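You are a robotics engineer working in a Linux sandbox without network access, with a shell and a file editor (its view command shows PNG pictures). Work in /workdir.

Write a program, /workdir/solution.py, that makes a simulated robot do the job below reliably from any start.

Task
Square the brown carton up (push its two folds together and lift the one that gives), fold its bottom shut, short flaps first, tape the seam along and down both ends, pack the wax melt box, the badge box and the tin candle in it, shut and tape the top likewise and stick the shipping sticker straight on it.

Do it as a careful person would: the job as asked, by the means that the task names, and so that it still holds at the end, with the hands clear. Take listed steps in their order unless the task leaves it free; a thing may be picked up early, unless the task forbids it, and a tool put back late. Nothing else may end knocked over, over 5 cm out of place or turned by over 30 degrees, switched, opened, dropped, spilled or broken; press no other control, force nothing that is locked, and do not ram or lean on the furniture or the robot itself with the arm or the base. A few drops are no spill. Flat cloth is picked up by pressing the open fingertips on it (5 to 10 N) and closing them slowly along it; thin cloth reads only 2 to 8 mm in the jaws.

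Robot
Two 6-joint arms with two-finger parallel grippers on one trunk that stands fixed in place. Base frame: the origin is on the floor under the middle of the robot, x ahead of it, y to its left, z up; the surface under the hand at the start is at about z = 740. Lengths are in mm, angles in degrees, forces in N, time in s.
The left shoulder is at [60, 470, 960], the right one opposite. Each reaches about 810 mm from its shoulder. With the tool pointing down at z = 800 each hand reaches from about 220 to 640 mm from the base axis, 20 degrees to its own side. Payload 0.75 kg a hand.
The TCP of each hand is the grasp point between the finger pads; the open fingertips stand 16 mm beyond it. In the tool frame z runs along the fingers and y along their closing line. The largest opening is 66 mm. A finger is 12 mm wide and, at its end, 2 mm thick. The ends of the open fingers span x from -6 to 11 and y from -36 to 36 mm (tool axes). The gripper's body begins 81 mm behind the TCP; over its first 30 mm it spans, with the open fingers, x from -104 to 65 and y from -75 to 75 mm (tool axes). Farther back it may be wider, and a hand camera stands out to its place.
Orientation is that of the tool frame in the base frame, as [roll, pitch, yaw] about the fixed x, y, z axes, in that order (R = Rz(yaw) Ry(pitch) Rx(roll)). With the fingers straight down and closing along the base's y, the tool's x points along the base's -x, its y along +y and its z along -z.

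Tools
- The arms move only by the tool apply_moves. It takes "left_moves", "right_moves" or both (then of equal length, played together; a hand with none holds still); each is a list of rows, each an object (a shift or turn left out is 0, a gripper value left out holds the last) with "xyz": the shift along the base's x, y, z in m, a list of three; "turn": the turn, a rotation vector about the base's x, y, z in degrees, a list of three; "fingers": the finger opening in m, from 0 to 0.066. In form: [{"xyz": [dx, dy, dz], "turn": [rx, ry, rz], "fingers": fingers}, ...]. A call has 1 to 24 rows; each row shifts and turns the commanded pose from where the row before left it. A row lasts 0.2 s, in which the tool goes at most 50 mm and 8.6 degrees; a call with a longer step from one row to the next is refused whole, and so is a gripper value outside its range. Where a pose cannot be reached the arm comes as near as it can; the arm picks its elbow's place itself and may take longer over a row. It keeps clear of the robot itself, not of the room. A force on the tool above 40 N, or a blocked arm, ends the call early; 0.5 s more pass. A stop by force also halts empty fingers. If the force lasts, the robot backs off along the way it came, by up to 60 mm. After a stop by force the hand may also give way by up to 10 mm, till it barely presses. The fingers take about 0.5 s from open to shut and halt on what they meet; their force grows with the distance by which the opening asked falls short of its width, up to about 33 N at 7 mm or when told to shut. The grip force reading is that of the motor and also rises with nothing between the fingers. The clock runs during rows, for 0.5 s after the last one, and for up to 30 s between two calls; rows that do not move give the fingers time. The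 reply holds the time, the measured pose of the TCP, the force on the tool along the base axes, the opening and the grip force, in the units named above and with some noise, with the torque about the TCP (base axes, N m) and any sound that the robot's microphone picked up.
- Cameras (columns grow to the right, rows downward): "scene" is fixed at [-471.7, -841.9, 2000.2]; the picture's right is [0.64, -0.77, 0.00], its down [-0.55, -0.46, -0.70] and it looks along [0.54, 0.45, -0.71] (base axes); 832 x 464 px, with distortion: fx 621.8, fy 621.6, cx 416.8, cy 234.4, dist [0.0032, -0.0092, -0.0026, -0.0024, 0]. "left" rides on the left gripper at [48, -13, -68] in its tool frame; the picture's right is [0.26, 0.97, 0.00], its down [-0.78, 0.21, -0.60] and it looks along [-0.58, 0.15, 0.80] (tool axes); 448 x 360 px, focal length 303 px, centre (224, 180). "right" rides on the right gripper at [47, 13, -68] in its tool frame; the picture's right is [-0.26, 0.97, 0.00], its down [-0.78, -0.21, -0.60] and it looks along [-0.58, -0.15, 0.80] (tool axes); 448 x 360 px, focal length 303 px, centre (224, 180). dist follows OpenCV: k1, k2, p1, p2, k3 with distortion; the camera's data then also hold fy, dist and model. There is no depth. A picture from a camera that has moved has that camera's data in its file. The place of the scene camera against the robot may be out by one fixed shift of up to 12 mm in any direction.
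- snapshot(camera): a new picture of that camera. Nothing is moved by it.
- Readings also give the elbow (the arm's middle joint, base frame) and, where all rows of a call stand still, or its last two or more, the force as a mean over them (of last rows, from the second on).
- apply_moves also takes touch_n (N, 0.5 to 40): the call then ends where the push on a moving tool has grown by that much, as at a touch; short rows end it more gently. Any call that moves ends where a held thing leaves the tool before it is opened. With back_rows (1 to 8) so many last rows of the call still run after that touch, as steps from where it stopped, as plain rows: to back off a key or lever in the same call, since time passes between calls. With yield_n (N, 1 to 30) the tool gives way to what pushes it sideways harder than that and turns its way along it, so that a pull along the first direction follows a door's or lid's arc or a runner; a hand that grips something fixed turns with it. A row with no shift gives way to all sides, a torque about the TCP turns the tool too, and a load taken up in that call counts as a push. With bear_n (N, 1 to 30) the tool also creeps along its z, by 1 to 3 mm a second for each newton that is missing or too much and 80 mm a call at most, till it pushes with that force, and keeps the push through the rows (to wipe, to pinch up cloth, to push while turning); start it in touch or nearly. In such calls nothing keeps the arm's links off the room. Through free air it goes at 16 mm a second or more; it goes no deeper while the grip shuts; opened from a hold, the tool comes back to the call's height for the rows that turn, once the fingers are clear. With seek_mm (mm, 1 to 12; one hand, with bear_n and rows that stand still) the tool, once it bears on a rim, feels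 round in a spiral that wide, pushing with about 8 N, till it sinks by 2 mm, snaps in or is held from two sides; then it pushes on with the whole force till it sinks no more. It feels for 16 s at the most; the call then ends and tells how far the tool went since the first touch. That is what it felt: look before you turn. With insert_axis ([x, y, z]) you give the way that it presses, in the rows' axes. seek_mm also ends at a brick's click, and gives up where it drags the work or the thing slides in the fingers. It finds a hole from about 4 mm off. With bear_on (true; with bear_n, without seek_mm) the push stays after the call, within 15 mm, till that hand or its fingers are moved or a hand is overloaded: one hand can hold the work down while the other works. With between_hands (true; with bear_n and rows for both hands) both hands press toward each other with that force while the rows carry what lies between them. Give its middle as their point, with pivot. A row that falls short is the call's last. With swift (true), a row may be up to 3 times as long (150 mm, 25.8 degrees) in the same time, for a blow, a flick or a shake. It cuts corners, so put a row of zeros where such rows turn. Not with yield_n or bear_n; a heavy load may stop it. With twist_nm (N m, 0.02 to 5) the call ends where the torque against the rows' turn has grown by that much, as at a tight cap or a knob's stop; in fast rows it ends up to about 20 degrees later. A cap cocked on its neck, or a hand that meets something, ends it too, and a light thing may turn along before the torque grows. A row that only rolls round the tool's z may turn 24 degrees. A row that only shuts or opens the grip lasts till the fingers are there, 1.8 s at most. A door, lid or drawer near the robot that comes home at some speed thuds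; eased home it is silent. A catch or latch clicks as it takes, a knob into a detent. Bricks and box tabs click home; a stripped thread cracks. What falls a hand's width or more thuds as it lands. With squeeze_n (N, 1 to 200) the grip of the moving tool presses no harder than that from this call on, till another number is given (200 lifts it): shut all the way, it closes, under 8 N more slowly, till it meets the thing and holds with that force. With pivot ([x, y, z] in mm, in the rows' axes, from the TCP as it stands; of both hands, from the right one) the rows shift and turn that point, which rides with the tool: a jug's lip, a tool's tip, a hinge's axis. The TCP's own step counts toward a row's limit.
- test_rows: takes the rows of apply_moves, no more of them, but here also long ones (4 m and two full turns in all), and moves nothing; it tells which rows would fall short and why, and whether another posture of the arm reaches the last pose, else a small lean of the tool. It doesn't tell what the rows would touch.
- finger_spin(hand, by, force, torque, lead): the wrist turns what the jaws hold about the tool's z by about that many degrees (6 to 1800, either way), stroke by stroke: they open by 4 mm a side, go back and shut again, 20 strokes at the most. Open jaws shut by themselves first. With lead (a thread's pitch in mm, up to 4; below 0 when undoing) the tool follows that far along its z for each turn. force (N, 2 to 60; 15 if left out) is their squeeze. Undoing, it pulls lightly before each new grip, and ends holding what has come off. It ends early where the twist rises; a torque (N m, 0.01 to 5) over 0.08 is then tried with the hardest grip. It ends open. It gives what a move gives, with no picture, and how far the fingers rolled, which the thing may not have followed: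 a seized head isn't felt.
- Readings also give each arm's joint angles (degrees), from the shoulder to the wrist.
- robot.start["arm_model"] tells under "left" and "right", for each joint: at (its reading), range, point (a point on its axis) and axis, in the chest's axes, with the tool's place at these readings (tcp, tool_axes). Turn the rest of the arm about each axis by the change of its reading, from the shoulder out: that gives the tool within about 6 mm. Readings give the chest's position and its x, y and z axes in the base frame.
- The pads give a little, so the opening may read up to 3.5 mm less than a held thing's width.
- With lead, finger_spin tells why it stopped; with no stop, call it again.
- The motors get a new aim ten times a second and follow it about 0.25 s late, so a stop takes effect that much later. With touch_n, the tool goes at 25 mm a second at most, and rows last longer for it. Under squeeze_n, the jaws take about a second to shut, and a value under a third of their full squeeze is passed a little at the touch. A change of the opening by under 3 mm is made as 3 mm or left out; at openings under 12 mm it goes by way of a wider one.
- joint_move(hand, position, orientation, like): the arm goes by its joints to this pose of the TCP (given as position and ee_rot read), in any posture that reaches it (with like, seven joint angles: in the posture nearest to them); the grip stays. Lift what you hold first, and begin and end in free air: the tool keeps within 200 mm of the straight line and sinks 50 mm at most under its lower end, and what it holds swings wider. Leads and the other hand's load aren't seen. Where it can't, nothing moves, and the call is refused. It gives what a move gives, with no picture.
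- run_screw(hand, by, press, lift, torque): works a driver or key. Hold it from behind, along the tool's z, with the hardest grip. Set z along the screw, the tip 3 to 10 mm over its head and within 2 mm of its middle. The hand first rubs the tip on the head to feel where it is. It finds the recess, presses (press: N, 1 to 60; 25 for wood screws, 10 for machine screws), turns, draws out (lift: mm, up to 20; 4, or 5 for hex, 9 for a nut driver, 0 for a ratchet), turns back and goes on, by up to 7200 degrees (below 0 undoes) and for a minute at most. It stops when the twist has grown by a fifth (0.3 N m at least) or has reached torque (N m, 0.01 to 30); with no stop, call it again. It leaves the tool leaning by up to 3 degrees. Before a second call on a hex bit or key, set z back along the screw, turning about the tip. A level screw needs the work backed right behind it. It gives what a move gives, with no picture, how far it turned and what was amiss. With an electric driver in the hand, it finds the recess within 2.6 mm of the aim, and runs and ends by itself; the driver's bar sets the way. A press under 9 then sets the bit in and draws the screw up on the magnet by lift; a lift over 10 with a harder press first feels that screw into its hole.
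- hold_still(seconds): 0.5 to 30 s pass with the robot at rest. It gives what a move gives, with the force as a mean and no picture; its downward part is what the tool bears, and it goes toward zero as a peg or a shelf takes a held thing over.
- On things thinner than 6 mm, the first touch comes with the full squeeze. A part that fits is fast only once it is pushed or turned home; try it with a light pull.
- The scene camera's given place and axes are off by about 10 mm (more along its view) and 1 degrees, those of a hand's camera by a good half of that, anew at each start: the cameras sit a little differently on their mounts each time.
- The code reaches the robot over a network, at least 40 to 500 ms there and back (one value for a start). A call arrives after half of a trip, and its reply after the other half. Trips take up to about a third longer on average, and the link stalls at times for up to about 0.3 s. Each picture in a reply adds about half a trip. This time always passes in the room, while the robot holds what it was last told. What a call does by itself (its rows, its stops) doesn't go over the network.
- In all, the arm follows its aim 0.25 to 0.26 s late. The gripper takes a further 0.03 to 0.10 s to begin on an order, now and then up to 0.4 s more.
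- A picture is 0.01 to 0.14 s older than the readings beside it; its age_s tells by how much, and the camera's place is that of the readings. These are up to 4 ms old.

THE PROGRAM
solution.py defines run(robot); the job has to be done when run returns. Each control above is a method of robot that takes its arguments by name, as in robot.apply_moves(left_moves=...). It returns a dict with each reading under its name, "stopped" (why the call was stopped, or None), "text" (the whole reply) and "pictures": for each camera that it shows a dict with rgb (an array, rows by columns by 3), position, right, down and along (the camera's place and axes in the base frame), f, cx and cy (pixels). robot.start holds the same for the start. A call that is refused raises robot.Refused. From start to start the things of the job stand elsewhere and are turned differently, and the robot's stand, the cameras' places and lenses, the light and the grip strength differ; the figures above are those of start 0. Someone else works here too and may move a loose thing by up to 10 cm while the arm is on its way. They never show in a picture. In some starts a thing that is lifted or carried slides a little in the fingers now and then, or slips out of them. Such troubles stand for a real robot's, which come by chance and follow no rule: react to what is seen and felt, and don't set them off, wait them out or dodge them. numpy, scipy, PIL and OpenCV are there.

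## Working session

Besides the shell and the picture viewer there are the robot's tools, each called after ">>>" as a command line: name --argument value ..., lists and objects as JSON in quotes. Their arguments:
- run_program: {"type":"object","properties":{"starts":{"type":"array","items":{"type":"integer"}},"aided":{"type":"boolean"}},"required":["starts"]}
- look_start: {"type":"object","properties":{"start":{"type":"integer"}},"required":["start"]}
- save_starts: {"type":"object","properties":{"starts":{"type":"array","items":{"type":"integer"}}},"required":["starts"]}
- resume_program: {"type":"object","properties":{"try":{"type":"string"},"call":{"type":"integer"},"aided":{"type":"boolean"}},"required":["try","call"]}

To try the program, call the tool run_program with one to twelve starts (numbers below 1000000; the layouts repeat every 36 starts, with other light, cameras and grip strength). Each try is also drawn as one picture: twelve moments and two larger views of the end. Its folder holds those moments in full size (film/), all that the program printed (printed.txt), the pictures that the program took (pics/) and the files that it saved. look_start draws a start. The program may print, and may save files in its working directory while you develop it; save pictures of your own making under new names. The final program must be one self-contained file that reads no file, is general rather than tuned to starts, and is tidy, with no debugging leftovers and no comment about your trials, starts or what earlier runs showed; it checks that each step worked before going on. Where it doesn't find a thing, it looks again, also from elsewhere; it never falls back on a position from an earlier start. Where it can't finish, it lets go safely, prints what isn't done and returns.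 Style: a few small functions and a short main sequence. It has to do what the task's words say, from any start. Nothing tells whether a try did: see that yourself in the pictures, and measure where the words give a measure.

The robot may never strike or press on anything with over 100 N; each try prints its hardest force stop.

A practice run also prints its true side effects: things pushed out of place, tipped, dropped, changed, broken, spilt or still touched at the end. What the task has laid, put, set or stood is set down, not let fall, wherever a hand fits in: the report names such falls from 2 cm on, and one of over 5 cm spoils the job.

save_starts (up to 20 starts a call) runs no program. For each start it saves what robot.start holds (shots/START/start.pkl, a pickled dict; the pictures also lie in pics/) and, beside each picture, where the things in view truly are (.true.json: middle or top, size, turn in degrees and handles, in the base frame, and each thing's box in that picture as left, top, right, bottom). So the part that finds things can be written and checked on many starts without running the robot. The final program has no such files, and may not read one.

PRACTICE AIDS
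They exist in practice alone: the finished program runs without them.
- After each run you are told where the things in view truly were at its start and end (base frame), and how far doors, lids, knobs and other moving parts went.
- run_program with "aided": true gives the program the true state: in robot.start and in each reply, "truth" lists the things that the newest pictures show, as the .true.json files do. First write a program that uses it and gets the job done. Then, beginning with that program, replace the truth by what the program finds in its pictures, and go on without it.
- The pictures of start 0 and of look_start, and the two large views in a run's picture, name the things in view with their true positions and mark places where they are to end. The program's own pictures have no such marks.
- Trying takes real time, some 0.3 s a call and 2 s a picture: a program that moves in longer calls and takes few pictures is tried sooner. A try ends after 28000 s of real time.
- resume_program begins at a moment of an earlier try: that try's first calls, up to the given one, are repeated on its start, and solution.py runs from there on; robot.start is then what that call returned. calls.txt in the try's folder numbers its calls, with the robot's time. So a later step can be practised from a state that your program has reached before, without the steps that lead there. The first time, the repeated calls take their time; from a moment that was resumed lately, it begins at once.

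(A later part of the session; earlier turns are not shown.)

```bash
cd /workdir && wc -l src/*.py && cat src/p8_tape.py
```

```text
  161 src/p1_geometry.py
  302 src/p2_arms.py
  123 src/p3_vision.py
  291 src/p4_things.py
  163 src/p5_job.py
  132 src/p6_goods.py
  273 src/p7_carton.py
  345 src/p8_tape.py
  158 src/p8b_label.py
   39 src/p9_main.py
 1987 total


# ---------------------------------------------------------------- the tape gun

GUN_PARKING = on_table(420, -650, 5, 29)
GUN_TURNING = GUN_PARKING.carry(Pose(-40 * X, rotation(180 * Y)))
GUN_GRASP = Pose(vec(-53, -17, -20), frame(leaning(X, 13), -X))
GUN_HANDLE, GUN_HUB = block(vec(-90, -17, 2), (128, 19, 27)), drum(vec(37, 10, 25), 35.5, 2)
GUN_FACES = {0: [GUN_HUB, GUN_HANDLE],
             180: [block(vec(-99, -17, 7), (106, 19, 27)), GUN_HUB[GUN_HUB[:, 1] > 26] - vec(4, 1, 46)]}
GUN_ON_EDGE = [block(vec(-130, 0, -30), (106, 28, 22)), drum(ZERO, 53.5, 50) @ rotation(90 * X)]
ROLLER = vec(141.5, -50.5, 0)
GUN_OUTLINE = np.vstack([drum(ROLLER - UP, 12.5, 56), drum(vec(33, 9, -1), 53.5, 56),
                         [(-45, -32, -29), (-45, 22, -29), (-152, -17, -15)]])
SWIVEL = 6
# The fingers' place along the parked gun, their height, and the hand's lean towards its handle.
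TURNING_OVER = [(70, 0, 0), (35, 120, -8), (-10, 280, -25), (-25, 280, 45),
                (-45, 190, 40), (-85, 100, 28), (-110, 0, 13)]
# The roller's height over the top, and the gun's pitch.
UP_THE_FAR_END = [(-46, 83), (-39, 82), (-32, 81), (-25, 79), (-18, 78), (-12, 77), (-7, 76)]
DOWN_THE_NEAR_END = (-18, -23, -28, -33, -38, -43)
# The roller's place along the seam and over the top, the gun's pitch, the push forwards and upwards, and the twist.
ONTO_THE_TOP = [(122, -7, 76, -3), (120.5, 0, 74, -3), (120.5, 7, 72, -3, -1), (114, 15, 68, -1.5, -.5)]
ALONG_THE_SEAM = [(96, 15, 66), (93, 13, 66, 0, -7), (85, 13, 66, 0, -11), (74, 12, 66, 0, -11, -2),
                  (62, 12, 65, 0, -11, -4), (40, 12, 60, 0, -11, -6), (10, 12, 54, 0, -10, -8),
                  (-20, 12, 48, 0, -9, -9), (-50, 12, 42, 0, -8, -10), (-80, 12, 38, 0, -7, -10)]
OFF_THE_TOP = [(-94, 12, 35, 0, -7, -10), (-104, 12, 33, 0, -7, -10), (-108, 14, 32, 0, -2), (-118, 14, 28),
               (-128, 6, 24), (-128, -8, 22)]


def grasp_gun(job, grasp, way):
    """Takes the lying gun by its handle, in a posture that can follow the way."""
    rig, arm, gun, before = job.rig, job.rig.right, job.gun, job.gun.pose
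    rig.make_way(arm)
    rig.enter({arm: [before.carry(grasp).moved(130 * UP).opened(OPEN), *way]})
    if gun.locate([rig.view(arm), rig.view()], same_face=True) and before.steps_to(gun.pose, 25, 10) > 1:
        raise Trouble("the tape gun has been moved")
    grasp = gun.pose.carry(grasp).opened(46)
    rig.go(arm, grasp.moved(50 * UP), free=True)
    rig.go(arm, grasp, step=15, touch_n=18)
    rig.take_hold(arm, 20)


def release_gun(job, place):
    rig, arm = job.rig, job.rig.right
    rig.grip(arm, 46)
    rig.go(arm, arm.goal.moved(110 * UP))
    rig.leave(arm)
    job.gun.pose = place


def handle_grasp(along, slant, tilt=0, side=-1):
    axes = rotation(tilt * X) @ frame(leaning(X, slant), side * X)
    return Pose(vec(along, -17, 0) + TIP * axes[:, 2], axes)


def topple_gun(job):
    """For a gun that has come to stand on its edge: a push at the top of its roll lays it flat."""
    rig, arm, obstacles = job.rig, job.rig.right, job.obstacles()
    gun = Thing("tape gun", ("red",), (306, 50, 114), 360, {0: GUN_ON_EDGE}, sure=.2, also=("tape",))
    job.find(gun)

    def path_with(way, lean, side):
        axes = rotation(lean * Y) @ frame(-UP, side * Y)
        return [gun.pose.carry(Pose(vec(0, way * across, up), axes)).opened(OPEN)
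                for across, up in ((-65, 130), (-65, 28), (35, 28), (35, 130))]

    def score(path):
        fallen = 1.4 * path[2].p - .4 * path[1].p - 55 * UP
        return min(leeway(arm, path, obstacles, path[1:3]), gap(obstacles, [block(fallen, (110, 110, 58))]),
                   fallen[0] - rig.table_front - 30)

    first = 1 if gun.pose.R[:, 1] @ (GUN_PARKING.p - gun.pose.p) > 0 else -1
    path = choose(itertools.starmap(path_with, itertools.product((first, -first), (0, 20, -20), (1, -1))), score, 8)
    rig.enter({arm: path})
    rig.go(arm, *path[1:], step=15, touch_n=18)
    rig.leave(arm)


def turn_gun_over(job):
    """For a gun on its wrong face: lifted by its handle's end, it swivels to hang, and is swung over and laid down."""
    rig, arm = job.rig, job.rig.right
    path = arm.easiest([GUN_PARKING.carry(handle_grasp(along, -lean, 0, side)).moved(height * UP)
                        for along, height, lean in TURNING_OVER] for side in (1, -1))
    grasp_gun(job, GUN_TURNING.inverse().carry(path[0]), path)
    rig.go(arm, *path[1:], step=20, turn=6)
    release_gun(job, GUN_PARKING)


def slide_gun(job, place):
    """Slides the gun to the place; one that has fallen may need another grasp, two goes, or to be turned over."""
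    try:
        job.find(job.gun, sweeps=1)
    except Trouble:
        return topple_gun(job)
    arm, start = job.rig.right, job.gun.pose
    wrong_face = bool(start.R[2, 2] < 0)
    place = GUN_TURNING if wrong_face else place
    if start.steps_to(place, 25, 12) == 1:
        return turn_gun_over(job) if wrong_face else True
    grasps = [GUN_GRASP][wrong_face:] + [handle_grasp(-85, slant, tilt + 180 * wrong_face, side) for tilt in (0, 20, -20)
                                         for slant in (0, 20, -20, -45) for side in (-1, 1)]
    ends = [place, start.towards(place, .5), start._replace(p=(start.p + place.p) / 2)]

    def way(end, grasp):
        return [start.carry(grasp).moved(3 * UP), end.carry(grasp).moved(3 * UP), end.carry(grasp)]

    obstacles = job.obstacles()
    end, grasp = choose(itertools.product(ends, grasps), lambda option: leeway(arm, way(*option), obstacles, way(*option)), 8)
    grasp_gun(job, grasp, way(end, grasp))
    job.rig.go(arm, *way(end, grasp), step=15, turn=4)
    release_gun(job, end)


def upright_gun(roller, u, pitch):
    axes = frame(np.cross(u, UP), slope(u, -pitch))
    return Pose(roller - axes @ ROLLER, axes)


def raising(lying):
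    """The gun's way to upright. Its nose stays on the table, since carried level it would swivel in the fingers."""
    hand, way = lying.carry(GUN_GRASP).p, []
    for part in np.linspace(0, 1, 11):
        axes = lying.towards(upright_gun(ZERO, heading(-55), 80), part).R
        x, y, _ = hand + part * vec(76, 124, 0) - axes @ GUN_GRASP.p
        lift = np.interp(part, (0, .25, .6, 1), (0, 2, 2, 32))
        way.append(Pose(vec(x, y, TABLE + lift - (GUN_OUTLINE @ axes[2]).min()), axes))
    return way


def bear_gun(arm, hold):
    arm.tool, arm.centre, arm.weight = *placed(hold.inverse(), [ROLLER, vec(26, 0, 0)]), 4


def slipped(slide, swivel, twist=0):
    """The hand's pose on the gun, which always swivels a little under its weight."""
    return Pose(GUN_GRASP.p - slide * X, rotation(twist * UP) @ rotation(-swivel * Y) @ GUN_GRASP.R)


def see_hold(job):
    """Measures how the gun sits in the fingers, and makes sure that the carton has stayed."""
    rig, hand = job.rig, job.rig.right.pose
    views = look(rig, rig.left, job.carton.at(-70, 110, 240), hand.p) + [rig.view()]
    (slide, swivel, *_), quality = fit(lambda n: placed(hand.moved(n[2:]).carry(slipped(*n[:2]).inverse()), [GUN_HANDLE]),
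                                       (0, SWIVEL, 0, 0, 0), (8, 4, 3, 3, .5), views, job.gun.colours)
    job.check_carton(views[-1:])
    if quality < .55 or abs(slide) > 18 or abs(swivel - SWIVEL) > 10:
        raise Trouble("the tape gun has slipped in the fingers")
    return slide, swivel


def holding_paths(carton, lean):
    """The left hand first holds both long flaps down, then, out of the gun's way, only the carton."""
    back = heading(carton.angle + 150)
    across = Pose(carton.at(-40, 0, 4), frame(leaning(back, lean), back))
    aside = Pose(carton.at(-10, 58, 4), frame(leaning(carton.w, 50), -carton.w))
    return [across.moved(110 * UP + 70 * carton.w).opened(OPEN), across.moved(62 * UP),
            across.pushing(-8 * UP), across.pushing(-16 * UP),
            across, across.moved(30 * UP + 10 * carton.w), across.moved(40 * UP + 130 * carton.w), aside.moved(40 * UP),
            aside.pushing(-8 * UP), aside.pushing(-15 * UP)]


def lowest_pitch(roller_height):
    """A low pitch keeps the blade off the near end and the twist on the grip small; the robot's platform limits it."""
    return 20 + .37 * max(0, 835 - roller_height)


class Roller:
    """The roller of the gun in the right hand. Tape that sticks under it is heard ripping off the roll.

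    The handle gives way in the fingers under a few newtons, so the roller is pressed on by twisting the hand on it.
    """

    def __init__(self, job, slide, swivel):
        self.rig, self.arm, self.carton = job.rig, job.rig.right, job.carton
        self.slide, self.swivel, self.side, self.trim = slide, swivel, -4, 0

    def place(self, twist):
        gun = self.arm.pose.carry(slipped(self.slide, self.swivel, twist).inverse())
        return (gun.p + gun.R @ ROLLER - self.carton.at(0, 0, 0)) @ self.carton.pose.R

    def roll(self, along, height, pitch, forward=0, upward=0, twist=0):
        """Takes the roller there, with the gun in line with the seam as far as the wrist allows."""
        arm, carton, hold = self.arm, self.carton, slipped(self.slide, self.swivel, twist)
        point = carton.at(along, self.side + self.trim, height)
        poses = (upright_gun(point, heading(carton.angle + yaw), pitch).carry(hold) for yaw in range(15))
        pose = choose(poses, lambda pose: arm.follow([pose], arm.q)[0], 5)
        bear_gun(arm, hold)
        self.rig.go(arm, pose.pushing(forward * carton.u + upward * UP), step=5, turn=3)
        self.trim = np.clip(self.trim + .6 * (self.side - self.place(twist)[1]), -12, 12)

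    def roll_over_end(self, inward, steps):
        """Twists till the tape sticks, and rolls on; again to either side, if too little sticks. Gives the last step.

        The fingers' opening shows how much of the twist the grip has taken, and so where the roller meets the wall.
        At the near end the rest of it would lift the roller, so the hand goes lower by as much.
        """
        rig, arm, near, wall, rips = self.rig, self.arm, inward > 0, 124, 0
        untwisted = min(arm.opening, 21.7)
        for self.side, lower in zip(self.side + vec(0, -8, 8), near * vec(0, 8, 14)):
            way = np.array(steps[:1] * 5 + steps) + lower * vec(-1, .35)
            self.roll(-inward * (max(wall, 124) + 5), *way[0])
            rig.heard, twist, push, climb, taken = "", 0, 2.5, 0, [0, 2]
            for k, (height, pitch) in enumerate(way):
                if 2 <= k < 6 and "rip" in rig.heard:
                    continue
                more = 3 if k < 6 else 1.2
                twist += more
                climb = np.clip(climb + 3 * near * max(0, more - (taken[-1] - taken[-2])), 0, 45 if near else 21)
                step = -inward * wall, height - climb, pitch + climb / 3, inward * push, 0, inward * twist
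                self.roll(*step)
                taken.append(2 + 3.3 * (arm.opening - untwisted))
                along, _, up = self.place(inward * taken[-1])
                if near and along > -100:
                    break
                wall = np.clip(.4 * wall - .6 * inward * along, 112, 138)
                climb += .8 * (up - height)
                push = np.clip(push + .2 * inward * arm.lag @ self.carton.u, 2, 8)
            self.slide, self.swivel = self.slide + twist / 4, self.swivel + twist / 10  # the gun creeps in the fingers
            rips += rig.heard.count("rip")
            if rips > 1:
                break
        if not rips and not near:
            raise Trouble("the tape did not stick to the far end")
        return step

    def roll_over_top(self, start, *steps):
        """Rolls on from the start; where nothing sticks, the roller is off the seam, and tries again to either side."""
        for again, self.side in enumerate(self.side + vec(0, -8, 8)):
            self.rig.heard = ""
            for step in [(start[0], 17, start[2]), start] * bool(again) + list(steps):
                self.roll(*step)
            if "rip" in self.rig.heard:
                return
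        raise Trouble("the tape did not stick to the top")

    def cut(self, along, height, pitch, *pressing):
        self.rig.heard = ""
        for tilted in np.arange(max(pitch, 32) + 6, 70, 6):
            if "snap" not in self.rig.heard:
                self.roll(along, height, tilted, *pressing)


def run_gun(job, roller):
    """Rolls the tape up the far end, along the seam and down the near end, and tilts the gun there till it cuts."""
    rig, left, carton = job.rig, job.rig.left, job.carton
    holding = left.easiest(holding_paths(carton, lean) for lean in (40, 45, 50))
    rig.enter({left: holding})
    rig.go(left, holding[1], free=True)
    rig.go(left, *holding[2:4], step=8)
    roller.roll(136, *UP_THE_FAR_END[0])
    roller.roll_over_end(-1, UP_THE_FAR_END)
    for step in ONTO_THE_TOP + ALONG_THE_SEAM[:1]:
        roller.roll(*step)
    roller.roll_over_top(*ALONG_THE_SEAM[:5])
    rig.go(left, *holding[4:8], step=25)
    rig.go(left, *holding[8:], step=8)
    for first, last in ((4, 6), (6, 7), (7, 8), (8, 9)):
        roller.roll_over_top(*ALONG_THE_SEAM[first:last + 1])
    for step in OFF_THE_TOP:
        roller.roll(*step)
    near_end = [(height, lowest_pitch(carton.at(0, 0, height)[2])) for height in DOWN_THE_NEAR_END]
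    roller.cut(*roller.roll_over_end(1, near_end))


def lay_gun_down(job, way, hold):
    """From anywhere on the carton, over flaps that may have sprung up, and back along the way that it was raised."""
    rig, (left, right), carton = job.rig, job.rig.arms, job.carton
    roller = right.pose.p + right.pose.R @ right.tool
    along, across, height = (roller - carton.at(0, 0, 0)) @ carton.pose.R
    if right.opening > 12 and abs(across) < 60:
        off = right.pose.moved(20 * unit(roller - carton.pose.p))
        rig.strive(right, off, step=15)
        if along < 112:
            way = way[:-1] + [upright_gun(carton.at(10, -170, 85), heading(carton.angle - 15), 65)]
            rig.strive(right, off.moved((85 - height) * UP), way[-1].carry(hold), step=20, turn=5)
    rig.back_off(left)
    rig.retrace(right, [pose.carry(hold) for pose in way])
    right.drop_load()
    release_gun(job, way[0])


def shows_tape(views, points, across, normal, enough):
    """Whether each of the points of a face is redder, in some view of that face, than the card beside it."""
    def contrast(view):
        redness = layer(view, "redness")
        bands = [np.mean([sample(redness, view.project(points + (middle + off) * across), np.nan) for off in range(-5, 6)], axis=0)
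                 for middle in (-10, 10, -46, 46)]
        return np.nan_to_num(np.minimum(*bands[:2]) - np.maximum(*bands[2:]))

    seen = [contrast(view) for view in views if unit(view.camera.p - points[0]) @ normal > .25]
    return np.max([np.zeros(len(points)), *seen], axis=0) > enough


def seam_is_taped(job, carton):
    return shows_tape(job.views, np.array([carton.at(along, 0, 0) for along in range(-91, 92, 14)]), carton.w, UP, .12)


def end_is_taped(job, arm, side, eye):
    carton = job.carton
    points = np.array([carton.at(side * (HALF_LENGTH + 2), 0, -down) for down in (16, 26, 36)])
    views = job.views + look(job.rig, arm, carton.at(*eye), points[1])
    return shows_tape(views, points, carton.w, side * carton.u, .04).all()


def is_taped(job):
    """Whether the pictures show tape all along the seam and down both ends."""
    left, right = job.rig.arms
    if not seam_is_taped(job, job.carton).all():
        return False
    job.carton = job.carton._replace(left=90, right=90)
    return end_is_taped(job, left, -1, (-225, 70, 160)) and end_is_taped(job, right, 1, (205, -80, 165))


def is_in_sealing_place(job, distance, turn):
    """Tells whether the carton stands where it can be sealed; if not, it is taken there."""
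    carton = job.carton
    if any(carton.is_at(place, distance, turn) for place in SEALING_PLACES):
        return True
    if carton.right < 80:
        drag(job, SEALING_PLACES)
    else:
        clasp(job, job.clear_place(SEALING_PLACES, lambda place: carton.put(place).parts()))


def tape(job):
    rig, arm, carton = job.rig, job.rig.right, job.see_carton()
    if is_taped(job):
        return True
    if not is_in_sealing_place(job, 18, 5):
        return False
    job.repeat(slide_gun, GUN_PARKING, tries=9)
    grasp_gun(job, GUN_GRASP, [pose.carry(GUN_GRASP) for pose in raising(job.gun.pose)[:2]])
    way = raising(job.gun.pose) + [upright_gun(carton.at(150, -170, -20), heading(carton.angle - 25), 83)]
    ready = upright_gun(carton.at(140, 0, -20), carton.u, 83)
    fresh, hold = slipped(0, SWIVEL), slipped(80, SWIVEL)  # till it is seen, it may have slid to the handle's end
    bear_gun(arm, fresh)
    try:
        rig.go(arm, *[pose.carry(fresh) for pose in [*way[1:], ready]], step=20, turn=5, free=True)
        roller = Roller(job, *see_hold(job))
        hold = slipped(roller.slide + 8, roller.swivel)
        job.expect(carton._replace(left=90, right=90, near=90, far=90))
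        run_gun(job, roller)
    finally:
        lay_gun_down(job, way, hold)
```

```bash
cd /workdir && cat src/p8b_label.py && cat src/p9_main.py && cat tools/ed.py
```

```text
# ---------------------------------------------------------------- the shut carton

TURNING_PLACES = [(x, -110 - 20 * k, angle) for x, angle in ((330, 2), (315, 8)) for k in range(5)]
OPENING_PLACES = [(325, -135, 5), (315, -160, 5)]


def clasping_paths(job, carton, place, turning):
    """Both hands' paths to hold the carton by its long sides and take it to the place, turned over or not.

    One hand is open and the other nearly shut, so that three points are sure to bear.
    """
    def tips(arm, part, lift, off=0, push=10):
        x, y, angle = carton[:3] + part * (vec(*place) - carton[:3])
        turn, inward = 180 * part * turning, -arm.side * Y
        lean = 12 - turn / 7.5
        height = 108 * sind(turn) + max(126 * cosd(turn), -54 * cosd(turn)) if turning else carton.pose.p[2] - TABLE
        body = on_table(x + 15 * sind(turn), y, angle, height + lift + 55 * sind(turn) ** 2)
        body = body.carry(Pose(ZERO, rotation(turn * Y)))
        hand = Pose(-(79 + off) * inward + (0 if turning else 32) * UP, frame(slope(inward, -lean), UP if turning else -UP))
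        return body.carry(hand).opened(OPEN if arm.side > 0 or off > 30 else 15).pushing(push * body.R @ inward)

    lift = 20 if turning else 5
    return {arm: [tips(arm, 0, 150, 50, 0), tips(arm, 0, 0, 20, 0), tips(arm, 0, 0, 0, 0), tips(arm, 0, 0),
                  *[tips(arm, part, lift) for part in np.linspace(0, 1, 13)],
                  tips(arm, 1, -3), tips(arm, 1, 0, 0, 0), tips(arm, 1, 0, 20, 0), tips(arm, 1, 170, 40, 0)]
            for arm in job.rig.arms}


def clasp(job, place, turning=False):
    rig, carton = job.rig, job.carton
    paths = clasping_paths(job, carton, place, turning)
    job.approach(paths, Carton(*place, stance="upright") if turning else carton.put(place))
    for first, last, step in ((1, 2, 30), (2, 4, 8), (4, -4, 20), (-4, -2, 8), (-2, None, 25)):
        rig.move({arm: path[first:last] for arm, path in paths.items()}, step=step, turn=6, free=first == 1)
    rig.leave(*rig.arms)


def turn_over(job):
    """Turns the carton end over end onto its taped bottom; first it is moved, if there is no room for that."""
    carton = Carton(*job.see_carton()[:4], 90, 90, 90, 90, "inverted")
    if seam_is_taped(job, carton).mean() < .5:
        job.carton = job.carton if job.carton.stance == "upright" else Carton(*carton[:4], stance="upright")
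        return True
    job.carton = carton

    def sweep(start, place):
        path = clasping_paths(job, start, place, True)[job.rig.left]
        flared = Carton(*place, left=-70, right=-70, stance="upright")
        return [part for pose in path[1:-1] for part in placed(pose, HAND_PARTS)] + flared.parts()

    place = job.clear_place(TURNING_PLACES, lambda place: sweep(carton.put(place), place))
    clasp(job, place, turning=carton.is_at(place) or job.room(sweep(carton, place)) > 12)


def open_out(job):
    """Bends the long top flaps outwards, to make room for the hand."""
    carton = job.see_carton()
    if max(carton.left, carton.right) < -19:
        return True
    if not carton.is_at(OPENING_PLACES[0], 42, 9):
        job.repeat(drag, OPENING_PLACES)
        return False
    bend(job, {arm: arm.side * carton.w for arm in job.rig.arms}, max(carton.left, carton.right), -70,
         lambda angle: (58, 20), (0, 25, -25), carton._replace(left=-42, right=-42))


# ---------------------------------------------------------------- the sticker

STICKER_PLACE = vec(14, 30, 0)  # along and across the carton's top
PEELING = [(0, 0), (-10, 3), (-30, 10), (-55, 30), (-80, 70), (-90, 130)]  # along the sticker, and up
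LAYING = [(-25, 130), (-25, 85), (-25, 55), (-28, 45), (-34, 35), (-39, 25), (-42, 16), (-44, 9), (-45, 4)]
LETTING_GO = [(-49, 4), (-54, 5), (-60, 8), (-75, 16), (-100, 40), (-110, 120)]


def peeling_path(feeder, grasp, twist):
    peel = [feeder.carry(Pose(vec(along * cosd(twist) ** 1.5 - 71, 0, 37.5 + up), np.eye(3))).carry(grasp)
            for along, up in PEELING]
    before = peel[0].moved(-45 * peel[0].R[:, 2])
    return [before.moved(110 * UP).opened(OPEN), before.opened(30), *peel]


def laying_path(carton, grasp):
    return [Pose(carton.at(*STICKER_PLACE + (along, 0, up)), carton.pose.R @ rotation(7 * Y)).carry(grasp)
            for along, up in LAYING + LETTING_GO]


def pressing_path(carton):
    presses = [Pose(carton.at(*STICKER_PLACE + (along, 0, 1)), frame(leaning(-carton.w, 25), carton.w))
               for along in (26, 0, -22, -42, 40)]
    return [presses[0].moved(100 * UP - 110 * carton.w).opened(OPEN), *presses]


def peel_sticker(job):
    """The left fingers take the sticker's free end, straight on or over a corner; gives their grasp on it."""
    rig, arm, obstacles = job.rig, job.rig.left, cKDTree(cloud(job.carton.parts()))
    job.find(job.feeder)

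    def way_with(twist, side):
        grasp = Pose(-np.clip(twist, -26, 26) * Y, rotation(twist * slope(X, 65)) @ frame(slope(X, -25), side * Y))
        return grasp, peeling_path(job.feeder.pose, grasp, twist) + laying_path(job.carton, grasp)

    grasp, path = choose((way_with(twist, side) for twist in sorted(range(-72, 73, 12), key=abs) for side in (1, -1)),
                         lambda way: leeway(arm, way[1], obstacles, way[1][1:7]), 12)
    rig.enter({arm: path})
    rig.go(arm, path[1], free=True)
    rig.go(arm, path[2], step=10, free=True)
    rig.grip(arm, 0, squeeze_n=12)
    rig.go(arm, *path[3:3 + len(PEELING)], step=12, free=True)
    return grasp


def lay_sticker(job, grasp):
    """The left hand lays it down, and draws back from under its end while the right fingertips press it on."""
    rig, (left, right) = job.rig, job.rig.arms
    rig.enter({right: pressing_path(job.carton)})
    carton, quality = place_carton([rig.view(), rig.view(right)], job.carton)
    if quality > .5 and not carton.is_at(job.carton[:3], 8, 4):
        job.carton = carton
    job.expect()
    path, (_, *presses) = laying_path(job.carton, grasp), pressing_path(job.carton)
    rig.go(left, path[0], free=True)
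    rig.go(left, *path[1:len(LAYING)], step=6)
    rig.go(right, presses[0].moved(40 * UP).opened(20), free=True)
    for k, press in enumerate(presses):
        rig.go(right, press.moved(12 * UP), press.pushing(-10 * UP), step=6)
        if k == 1:
            rig.grip(left, 10)
            rig.go(left, *path[len(LAYING):-1], step=6)
            rig.go(left, path[-1])
        rig.go(right, press.moved(12 * UP), step=6)
    rig.go(right, presses[-1].moved(100 * UP))
    rig.leave(left, right)


def sticker_on(job):
    """The sticker's place along and across the carton's top and its turn there, if it is seen."""
    carton = job.carton

    def shape(numbers):
        pose = Pose(carton.at(*numbers[:2], .5), rotation((carton.angle + numbers[2]) * UP))
        return placed(pose, [block(ZERO, (114, 76, .2))])

    numbers, quality = best_fit(shape, [STICKER_PLACE], (20, 20, 15), job.views, WHITE)
    return numbers if quality > .5 else None


def label(job):
    job.see_carton()
    place = sticker_on(job)
    if place is None:
        if is_in_sealing_place(job, 35, 15):
            lay_sticker(job, peel_sticker(job))
        return False
    if abs(wrap(place[2], 90)) > 8:
        raise Trouble("the sticker is on, but askew")
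    return True


# ---------------------------------------------------------------- the job

def clear_the_bench(job):
    job.repeat(slide_gun, GUN_PARKING)
    for good in sorted(job.goods, key=lambda good: norm(good.pose.p - job.rig.left.shoulder)):
        job.repeat(park, good)


def pack_all(job):
    for good in job.goods:
        job.repeat(pack, good)


STEPS = {"finding the things": lambda job: job.repeat(find_everything, tries=1),
         "clearing the bench": clear_the_bench,
         "squaring the carton up": lambda job: job.repeat(square_up),
         "standing it bottom up": lambda job: job.repeat(stand_on_end),
         "folding the bottom shut": lambda job: job.repeat(shut_flaps, STANDING_PLACES),
         "taping the bottom": lambda job: job.repeat(tape, tries=9),
         "turning the carton over": lambda job: job.repeat(turn_over),
         "opening the top out": lambda job: job.repeat(open_out),
         "packing the goods": pack_all,
         "folding the top shut": lambda job: job.repeat(shut_flaps, PACKING_PLACES),
         "taping the top": lambda job: job.repeat(tape, tries=9),
         "sticking the sticker on": lambda job: job.repeat(label),
         "putting the tape gun back": lambda job: job.repeat(slide_gun, job.gun_place, tries=9)}


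def run(robot):
    job, names = Job(robot), list(STEPS)
    for k, name in enumerate(names):
        try:
            STEPS[name](job)
        except Trouble as trouble:
            print(f"Stopped, as {trouble}. Not done: {', '.join(names[k:])}.")
            return
    print("The carton is packed, taped and labelled.")
def sub(f,a,b):
    import glob
    f=glob.glob(f'/workdir/src/{f}_*.py')[0] if '/' not in f else f
    s=open(f).read(); assert s.count(a)==1,(f,a[:60],s.count(a)); open(f,'w').write(s.replace(a,b))
def redo(f,name,new):
    """replace a top-level def/class (or indented method if name starts with spaces)"""
    import glob,re
    f=glob.glob(f'/workdir/src/{f}_*.py')[0] if '/' not in f else f
    L=open(f).read().split('\n'); ind=len(name)-len(name.lstrip()); pre=' '*ind
    i=[k for k,l in enumerate(L) if l.startswith((pre+'def '+name.strip()+'(',pre+'class '+name.strip()))]; assert len(i)==1,(f,name,i); i=i[0]; j=i+1
    while j<len(L) and (not L[j].strip() or len(L[j])-len(L[j].lstrip())>ind): j+=1
    while not L[j-1].strip(): j-=1
    open(f,'w').write('\n'.join(L[:i]+(new.strip('\n').split('\n') if new else [])+L[j+(0 if new else 2-ind//4):]))
```

```bash
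cd /workdir && cat src/p1_geometry.py && cat src/p2_arms.py
```

```text
"""Erects, packs, tapes and labels the brown carton with two arms.

Lengths are in mm, angles in degrees and forces in N, all in the base frame.
"""
import itertools
from contextlib import suppress
from functools import lru_cache
from typing import NamedTuple

import cv2
import numpy as np
from scipy.ndimage import binary_fill_holes, map_coordinates
from scipy.optimize import least_squares
from scipy.sparse import coo_matrix
from scipy.sparse.csgraph import connected_components
from scipy.spatial import cKDTree
from scipy.spatial.transform import Rotation


class Trouble(Exception):
    """A step could not be done."""


# ---------------------------------------------------------------- geometry

def vec(*values):
    return np.array(values, float)


X, Y, UP = np.eye(3)
ZERO = np.zeros(3)
TABLE = 740.0
norm = np.linalg.norm


def unit(v):
    return np.asarray(v, float) / norm(v)


def sind(angle):
    return np.sin(np.radians(angle))


def cosd(angle):
    return np.cos(np.radians(angle))


def wrap(angle, period=360):
    return (angle + period / 2) % period - period / 2


def heading(angle):
    return vec(cosd(angle), sind(angle), 0)


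def slope(direction, angle):
    return direction * cosd(angle) + UP * sind(angle)


def bearing(v):
    return np.degrees(np.arctan2(v[1], v[0]))


def rotation(vector):
    return cv2.Rodrigues(np.radians(vector))[0]


def rotvec(R):
    return Rotation.from_matrix(R).as_rotvec(degrees=True)


def frame(z, x):
    """The axes with this z whose x is nearest to the given one."""
    z = unit(z)
    x = unit(x - z * (x @ z))
    return np.c_[x, np.cross(z, x), z]


def leaning(towards, angle):
    """The direction of downward fingers whose wrist leans towards one side."""
    return -towards * sind(angle) - UP * cosd(angle)


class Pose(NamedTuple):
    """A place and axes; for a hand, those of the point between its fingertips."""
    p: np.ndarray
    R: np.ndarray
    fingers: float = None
    push: np.ndarray = ZERO

    def moved(self, shift):
        return self._replace(p=self.p + shift)

    def opened(self, fingers):
        return self._replace(fingers=fingers)

    def pushing(self, push):
        return self._replace(push=push)

    def carry(self, local):
        return Pose(self.p + self.R @ local.p, self.R @ local.R)

    def inverse(self):
        return Pose(-self.R.T @ self.p, self.R.T)

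    def towards(self, other, part):
        R = rotation(part * rotvec(other.R @ self.R.T)) @ self.R
        return Pose(self.p + part * (other.p - self.p), R, other.fingers,
                    self.push + part * (other.push - self.push))

    def steps_to(self, other, shift, turn):
        need = max(norm(other.p - self.p) / shift, norm(rotvec(other.R @ self.R.T)) / turn,
                   norm(other.push - self.push) / 3)
        return max(1, int(np.ceil(need - 1e-6)))


def on_table(x, y, angle, height=0):
    return Pose(vec(x, y, TABLE + height), rotation(angle * UP))


def slab(corner, a, b, c):
    return corner + np.array(list(itertools.product((0, 1), repeat=3))) @ np.array([a, b, c])


def block(centre, size):
    return slab(centre - vec(*size) / 2, *np.diag(size))


def drum(centre, radius, height):
    return np.array([centre + radius * heading(a) + z * UP for a in range(0, 360, 18) for z in (-height / 2, height / 2)])


def placed(pose, parts):
    return [pose.p + part @ pose.R.T for part in parts]


def cloud(slabs):
    """Points that fill the slabs."""
    points = []
    for corners in slabs:
        edges = corners[[4, 2, 1]] - corners[0]
        blends = np.meshgrid(*[np.linspace(0, 1, int(norm(edge) / 9) + 2) for edge in edges])
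        points.append(corners[0] + np.reshape(blends, (3, -1)).T @ edges)
    return np.vstack(points)


def gap(obstacles, slabs):
    """How near the slabs come to the obstacles (a tree of points), up to 40 mm."""
    return min(obstacles.query(cloud(slabs), distance_upper_bound=40)[0].min(), 40)


def choose(options, score, enough):
    """The first option that scores enough, or else the best."""
    scored = []
    for option in options:
        scored.append((score(option), option))
        if scored[-1][0] >= enough:
            break
    if not scored:
        raise Trouble("there is no room")
    return max(scored, key=lambda pair: pair[0])[1]

# ---------------------------------------------------------------- arms

LIMITS = vec([-175, 175], [-104, 70], [2, 178], [-175, 175], [-105, 126], [-175, 175])
STIFFNESS = vec(72, 380, 300, 30, 115, 30)  # of the joints, N m per radian
UPPER_ARM, FOREARM, HAND, TIP = vec(60, 0, 300), 300, 216, 16
OPEN = 66
HAND_PARTS = [slab(vec(-6, 33 * side, 0), 12 * X, 3 * side * Y, vec(flare, 29 * side, -68))
              for side in (1, -1) for flare in (18, -18)] + [
    block(vec(0, 0, -112), (36, 150, 30)), block(vec(-82, 0, -122), (44, 42, 36)),
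    block(vec(56, 0, -90), (18, 30, 16)), block(vec(0, 0, -170), (50, 60, 90))]
PLATFORM_FRONT, PLATFORM_TOP = 178, 845  # the robot keeps its hands out of this corner


class Arm:
    """One arm's kinematics, with its calibration and its joints' sag, play and give."""

    def __init__(self, name, side, home):
        self.name, self.side, self.home = name, side, home
        self.shoulder = vec(60, 470 * side, 960)
        self.offsets, self.shift = np.zeros(6), ZERO
        self.mount = self.finger_mask = None
        self.drop_load()

    def drop_load(self):
        self.tool, self.weight, self.centre = ZERO, 0, ZERO

    def forward(self, q):
        R = rotation(-self.side * q[0] * UP) @ rotation(q[1] * Y)
        p = self.shoulder + R @ UPPER_ARM
        R = R @ rotation(q[2] * Y)
        p = p + FOREARM * R[:, 2]
        R = R @ rotation(-self.side * q[3] * UP) @ rotation(q[4] * Y) @ rotation(-self.side * q[5] * UP)
        return Pose(p + HAND * R[:, 2], R)

    def inverse(self, pose):
        """The joint angles of both wrist postures, or none beyond reach."""
        wrist = pose.p - HAND * pose.R[:, 2] - self.shoulder
        upper, kink = norm(UPPER_ARM), np.arctan2(UPPER_ARM[0], UPPER_ARM[2])
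        cosine = (wrist @ wrist - upper ** 2 - FOREARM ** 2) / (2 * upper * FOREARM)
        if abs(cosine) > 1:
            return []
        bend = np.arccos(cosine)
        lift = (np.arctan2(norm(wrist[:2]), wrist[2])
                - np.arctan2(FOREARM * np.sin(bend), upper + FOREARM * cosine))
        swing, lift, bend = bearing(wrist), np.degrees(lift - kink), np.degrees(bend + kink)
        M = (rotation(swing * UP) @ rotation((lift + bend) * Y)).T @ pose.R
        first, last = bearing(M[:, 2]), bearing(M[2] * [-1, 1, 1])
        tilt = np.degrees(np.arccos(np.clip(M[2, 2], -1, 1)))
        signs = vec(-self.side, 1, 1, -self.side, 1, -self.side)
        return [wrap(signs * vec(swing, lift, bend, first + flip, sign * tilt, last + flip))
                for flip, sign in ((0, 1), (180, -1))]

    def true(self, q):
        return self.forward(q + self.offsets).moved(self.shift)

    def postures(self, pose):
        return [q - self.offsets for q in self.inverse(pose.moved(-self.shift))]

    def nearest(self, options, q):
        if not options:
            raise Trouble(f"a place is out of the {self.name} arm's reach")
        return min((q + wrap(option - q) for option in options), key=lambda option: abs(option - q).sum())

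    def follow(self, path, q):
        """The ease of a path (how far the joints stay from their ends and from straight), and its last joint angles."""
        ease = np.inf
        for a, b in zip(path[:1] + path, path):
            count = a.steps_to(b, 50, 12)
            for k in range(1, count + 1):
                options = self.postures(a.towards(b, k / count))
                if not options:
                    return -999, q
                q = self.nearest(options, q)
                ease = min(ease, (q - LIMITS[:, 0]).min(), (LIMITS[:, 1] - q).min(), abs(q[4]) - 8, q[2] - 25)
        return ease, q

    def way_home(self, pose, q):
        """The ease of the way home, the joint angles there, and the pose there: turned as it is, or more easily."""
        z = pose.R[:, 2]
        turns = (Rotation.align_vectors([aim], [z])[0].as_matrix() for aim in (z, -UP, z + .7 * X - .3 * UP))
        ends = (Pose(self.home, turn @ pose.R, OPEN) for turn in turns)
        return choose(((*self.follow([pose, end], q), end) for end in ends), lambda way: way[0], 12)

    def best_posture(self, path):
        """The ease of the path, from home and back there, and the joint angles to begin it with."""
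        options = [(-999, None)]
        for q in self.postures(path[0]):
            ease, last = self.follow(path, q)
            if ease >= 0:
                there, q, _ = self.way_home(path[0], q)
                ease = min(ease, there, self.way_home(path[-1], last)[0])
            options.append((ease, q))
        return max(options, key=lambda option: option[0])

    def easiest(self, paths):
        return choose(paths, lambda path: self.best_posture(path)[0], 10)

    def sag_and_play(self, q):
        pose = self.forward(q)
        reach = norm((pose.p - 116 * pose.R[:, 2] - self.shoulder)[:2]) / 1000
        return vec(0, 2.4 * reach, .4, 0, 0, 0), vec(.12, .33 + 1.05 * reach, .3, .2, .25, .12)

    def give(self, q, pose):
        """How far the joints give under the pose's push and the load's weight."""
        force = pose.push + self.weight * UP
        if not force.any():
            return 0
        torque = np.cross(pose.R @ self.tool, pose.push) + np.cross(pose.R @ self.centre, self.weight * UP)
        here = self.forward(q)
        nudged = [self.forward(q + .01 * joint) for joint in np.eye(6)]
        work = vec(*[force @ (n.p - here.p) + torque @ np.radians(rotvec(n.R @ here.R.T)) for n in nudged])
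        return np.degrees(work / 1000 / np.radians(.01) / STIFFNESS)

    def read(self, reply):
        R = Rotation.from_euler("xyz", reply[self.name + "_ee_rot"], degrees=True).as_matrix()
        tips = Pose(reply[self.name + "_position"] + TIP * R[:, 2], R)
        rough = np.delete(reply[self.name + "_joint angles"], 2)
        self.q = self.nearest(self.inverse(tips), rough) if rough[2] > 25 and abs(rough[4]) > 8 else rough
        self.pose = self.true(self.q)
        self.force = vec(*reply[self.name + "_contact_force"])
        self.torque = vec(*reply[self.name + "_ft_torque"])
        self.opening = reply[self.name + "_opening"]

    def settle(self, sent=None):
        """Takes the present pose as the goal, after a stop or a move by the joints."""
        self.goal, self.wanted, self.turned_at = self.pose, self.q, self.q
        self.way, self.travel, self.bias = np.zeros((3, 6))
        self.sent = sent or self.forward(self.q - self.sag_and_play(self.q)[0])

    def command(self, pose):
        """What must be sent for the hand to come to rest at the pose, with its push."""
        q = self.wanted = self.nearest(self.postures(pose), self.wanted)
        change = q - self.turned_at
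        moves = abs(change) > .1
        self.travel = np.where(moves, self.travel * (np.sign(change) == self.way) + abs(change), self.travel)
        self.way = np.where(moves, np.sign(change), self.way)
        self.turned_at = np.where(moves, q, self.turned_at)
        sag, play = self.sag_and_play(q)
        return self.forward(q - sag - self.bias + play * self.way + self.give(q, pose))

    def rows_to(self, target, count, fingers):
        tcp = [pose.p - TIP * pose.R[:, 2] for pose in (self.sent, target)]
        row = {"xyz": list((tcp[1] - tcp[0]) / count / 1000), "turn": list(rotvec(target.R @ self.sent.R.T) / count)}
        if fingers is not None:
            row["fingers"] = fingers / 1000
        self.sent = target
        return [row] * count

    def learn(self):
        """Corrects for what is left of the error after a move through free air."""
        error = self.q - self.wanted
        if abs(error).max() < 1.5:
            self.bias = np.clip(self.bias + .7 * error * (self.travel > .8), -.8, .8)

    @property
    def lag(self):
        return self.goal.p - self.pose.p


class Rig:
    """The robot: moves its arms along paths of poses and takes pictures."""

    def __init__(self, robot):
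        self.robot, self.heard = robot, ""
        self.left = Arm("left", 1, vec(340, 220, 1030))
        self.right = Arm("right", -1, vec(360, -400, 1030))
        self.arms = (self.left, self.right)
        self.scene_error, self.table_tones, self.table_front, self.table_left = np.zeros(6), {}, None, None
        self.take(robot.start)
        for arm in self.arms:
            arm.settle()
            picture = robot.start["pictures"][arm.name]
            arm.given_mount = arm.mount = arm.forward(arm.q).inverse().carry(camera_pose(picture))

    def take(self, reply):
        for arm in self.arms:
            arm.read(reply)
        self.heard += " ".join(line for line in reply["text"].split("\n") if line.startswith("heard"))

    def move(self, paths, step=40, turn=7, free=False, **options):
        """Plays equally long paths for one or both arms; it is trouble if they end early."""
        rows = {arm: [] for arm in paths}
        if not all(arm.postures(pose) for arm, path in paths.items() for pose in path):
            raise Trouble("a place is out of reach")
        for poses in zip(*paths.values()):
            count = max(arm.goal.steps_to(pose, step, turn) for arm, pose in zip(paths, poses))
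            for k in range(1, count + 1):
                targets = [arm.command(arm.goal.towards(pose, k / count)) for arm, pose in zip(paths, poses)]
                split = max(arm.sent.steps_to(target, 46, 8.3) for arm, target in zip(paths, targets))
                for arm, pose, target in zip(paths, poses, targets):
                    rows[arm] += arm.rows_to(target, split, pose.fingers)
            for arm, pose in zip(paths, poses):
                arm.goal = pose.opened(None)
        for first in range(0, max(map(len, rows.values())), 24):
            batch = {arm.name + "_moves": rows[arm][first:first + 24] for arm in rows}
            reply = self.robot.apply_moves(**batch, **options)
            self.take(reply)
            stop = reply["stopped"] or ("out of reach" if "out of reach" in reply["text"] else None)
            if stop:
                for arm in self.arms if "measured one" in reply["text"] else paths:
                    arm.settle()
                raise Trouble(f"a move was stopped: {stop}")
        if free:
            for arm in paths:
                arm.learn()

    def go(self, arm, *path, **options):
        self.move({arm: path}, **options)

    def grip(self, arm, fingers, **options):
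        self.go(arm, *[arm.goal.opened(fingers)] * 5, **options)

    def take_hold(self, arm, width, squeeze=200):
        self.grip(arm, 0, squeeze_n=squeeze)
        self.check_hold(arm, width)

    def check_hold(self, arm, width):
        if not width - 5 < arm.opening < max(width + 4, 13):
            raise Trouble(f"the {arm.name} hand has no proper hold")

    def wait(self, seconds):
        self.take(self.robot.hold_still(seconds=seconds))

    def jump(self, arm, q):
        """Goes by the joints, which is safe only high above the table; if need be with the wrist raised."""
        raised = [np.r_[0, -20, 100, arm.q[3:] + part * (q - arm.q)[3:]] for part in (0, .33, .67, 1)]
        for stops in ([q], raised + [q]):
            try:
                for stop in stops:
                    sent = arm.forward(stop - arm.sag_and_play(stop)[0])
                    angles = Rotation.from_matrix(sent.R).as_euler("xyz", degrees=True)
                    self.take(self.robot.joint_move(hand=arm.name, position=list(sent.p - TIP * sent.R[:, 2]),
                                                    orientation=list(angles), like=list(np.insert(stop, 2, 0))))
                    arm.settle(sent)
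                return
            except self.robot.Refused:
                continue
        raise Trouble(f"the {arm.name} arm finds no way to its next posture")

    def enter(self, paths):
        """Takes the hands to the first poses of their paths, in postures that can follow them."""
        for arm, path in paths.items():
            ease, q = arm.best_posture(path)
            if ease < 0:
                raise Trouble(f"the {arm.name} arm cannot follow its path")
            self.jump(arm, q)
        self.move({arm: path[:1] for arm, path in paths.items()}, free=True, squeeze_n=200)

    def leave(self, *arms):
        self.move({arm: [arm.way_home(arm.goal, arm.q)[2]] * 3 for arm in arms})

    def strive(self, arm, *path, **options):
        """Goes on along the path whatever stops it on the way."""
        for pose in path:
            try:
                self.go(arm, pose, **options)
            except Trouble:
                arm.settle()

    def retrace(self, arm, path):
        """Goes back along the path to its first pose, to put down what the hand holds, as long as it holds it."""
        self.wait(1.5)
        reached = np.argmin([norm(pose.p - arm.goal.p) for pose in path])
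        for pose in path[reached::-1]:
            if arm.opening > 12:
                self.strive(arm, pose.opened(None), step=20, turn=5)

    def back_off(self, *arms):
        """Lets go and takes the hands home from wherever they are."""
        for arm in arms:
            arm.drop_load()
            if arm.pose.p[2] < 1000:
                here = arm.pose.opened(min(arm.opening + 28, OPEN))
                back = here.moved(-60 * here.R[:, 2])
                self.strive(arm, here, here, back, back.moved(40 * UP), step=20)
            self.strive(arm, *[arm.way_home(arm.pose, arm.q)[2]] * 2, step=25)

    def make_way(self, arm):
        """Takes the other hand home, if it is still where it has looked from."""
        self.back_off(*[other for other in self.arms if other is not arm and norm(other.pose.p - other.home) > 80])

    def touch_table(self, arms):
        """Lowers the hands until each stalls under a growing force; gives their heights then."""
        seen, heights = {arm: [] for arm in arms}, {}
        for _ in range(25):
            self.move({arm: [arm.goal.moved(-UP)] for arm in arms if arm not in heights})
            for arm in set(arms) - set(heights):
                seen[arm].append((arm.pose.p[2], arm.force[2]))
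                z, force = np.transpose(seen[arm])
                rise = force[-1] - np.median(force[:-2]) if len(z) > 2 else 0
                if rise > 14 or rise > 5.5 and z[-3] - z[-1] < .6:
                    heights[arm] = z[-1]
            if len(heights) == len(arms):
                return heights
        raise Trouble("the table is not where it should be")

    def view(self, arm=None):
        """A new picture from that arm's camera, or else from the scene camera."""
        name = arm.name if arm else "scene"
        return View(self, arm, self.robot.snapshot(camera=name)["pictures"][name])
```

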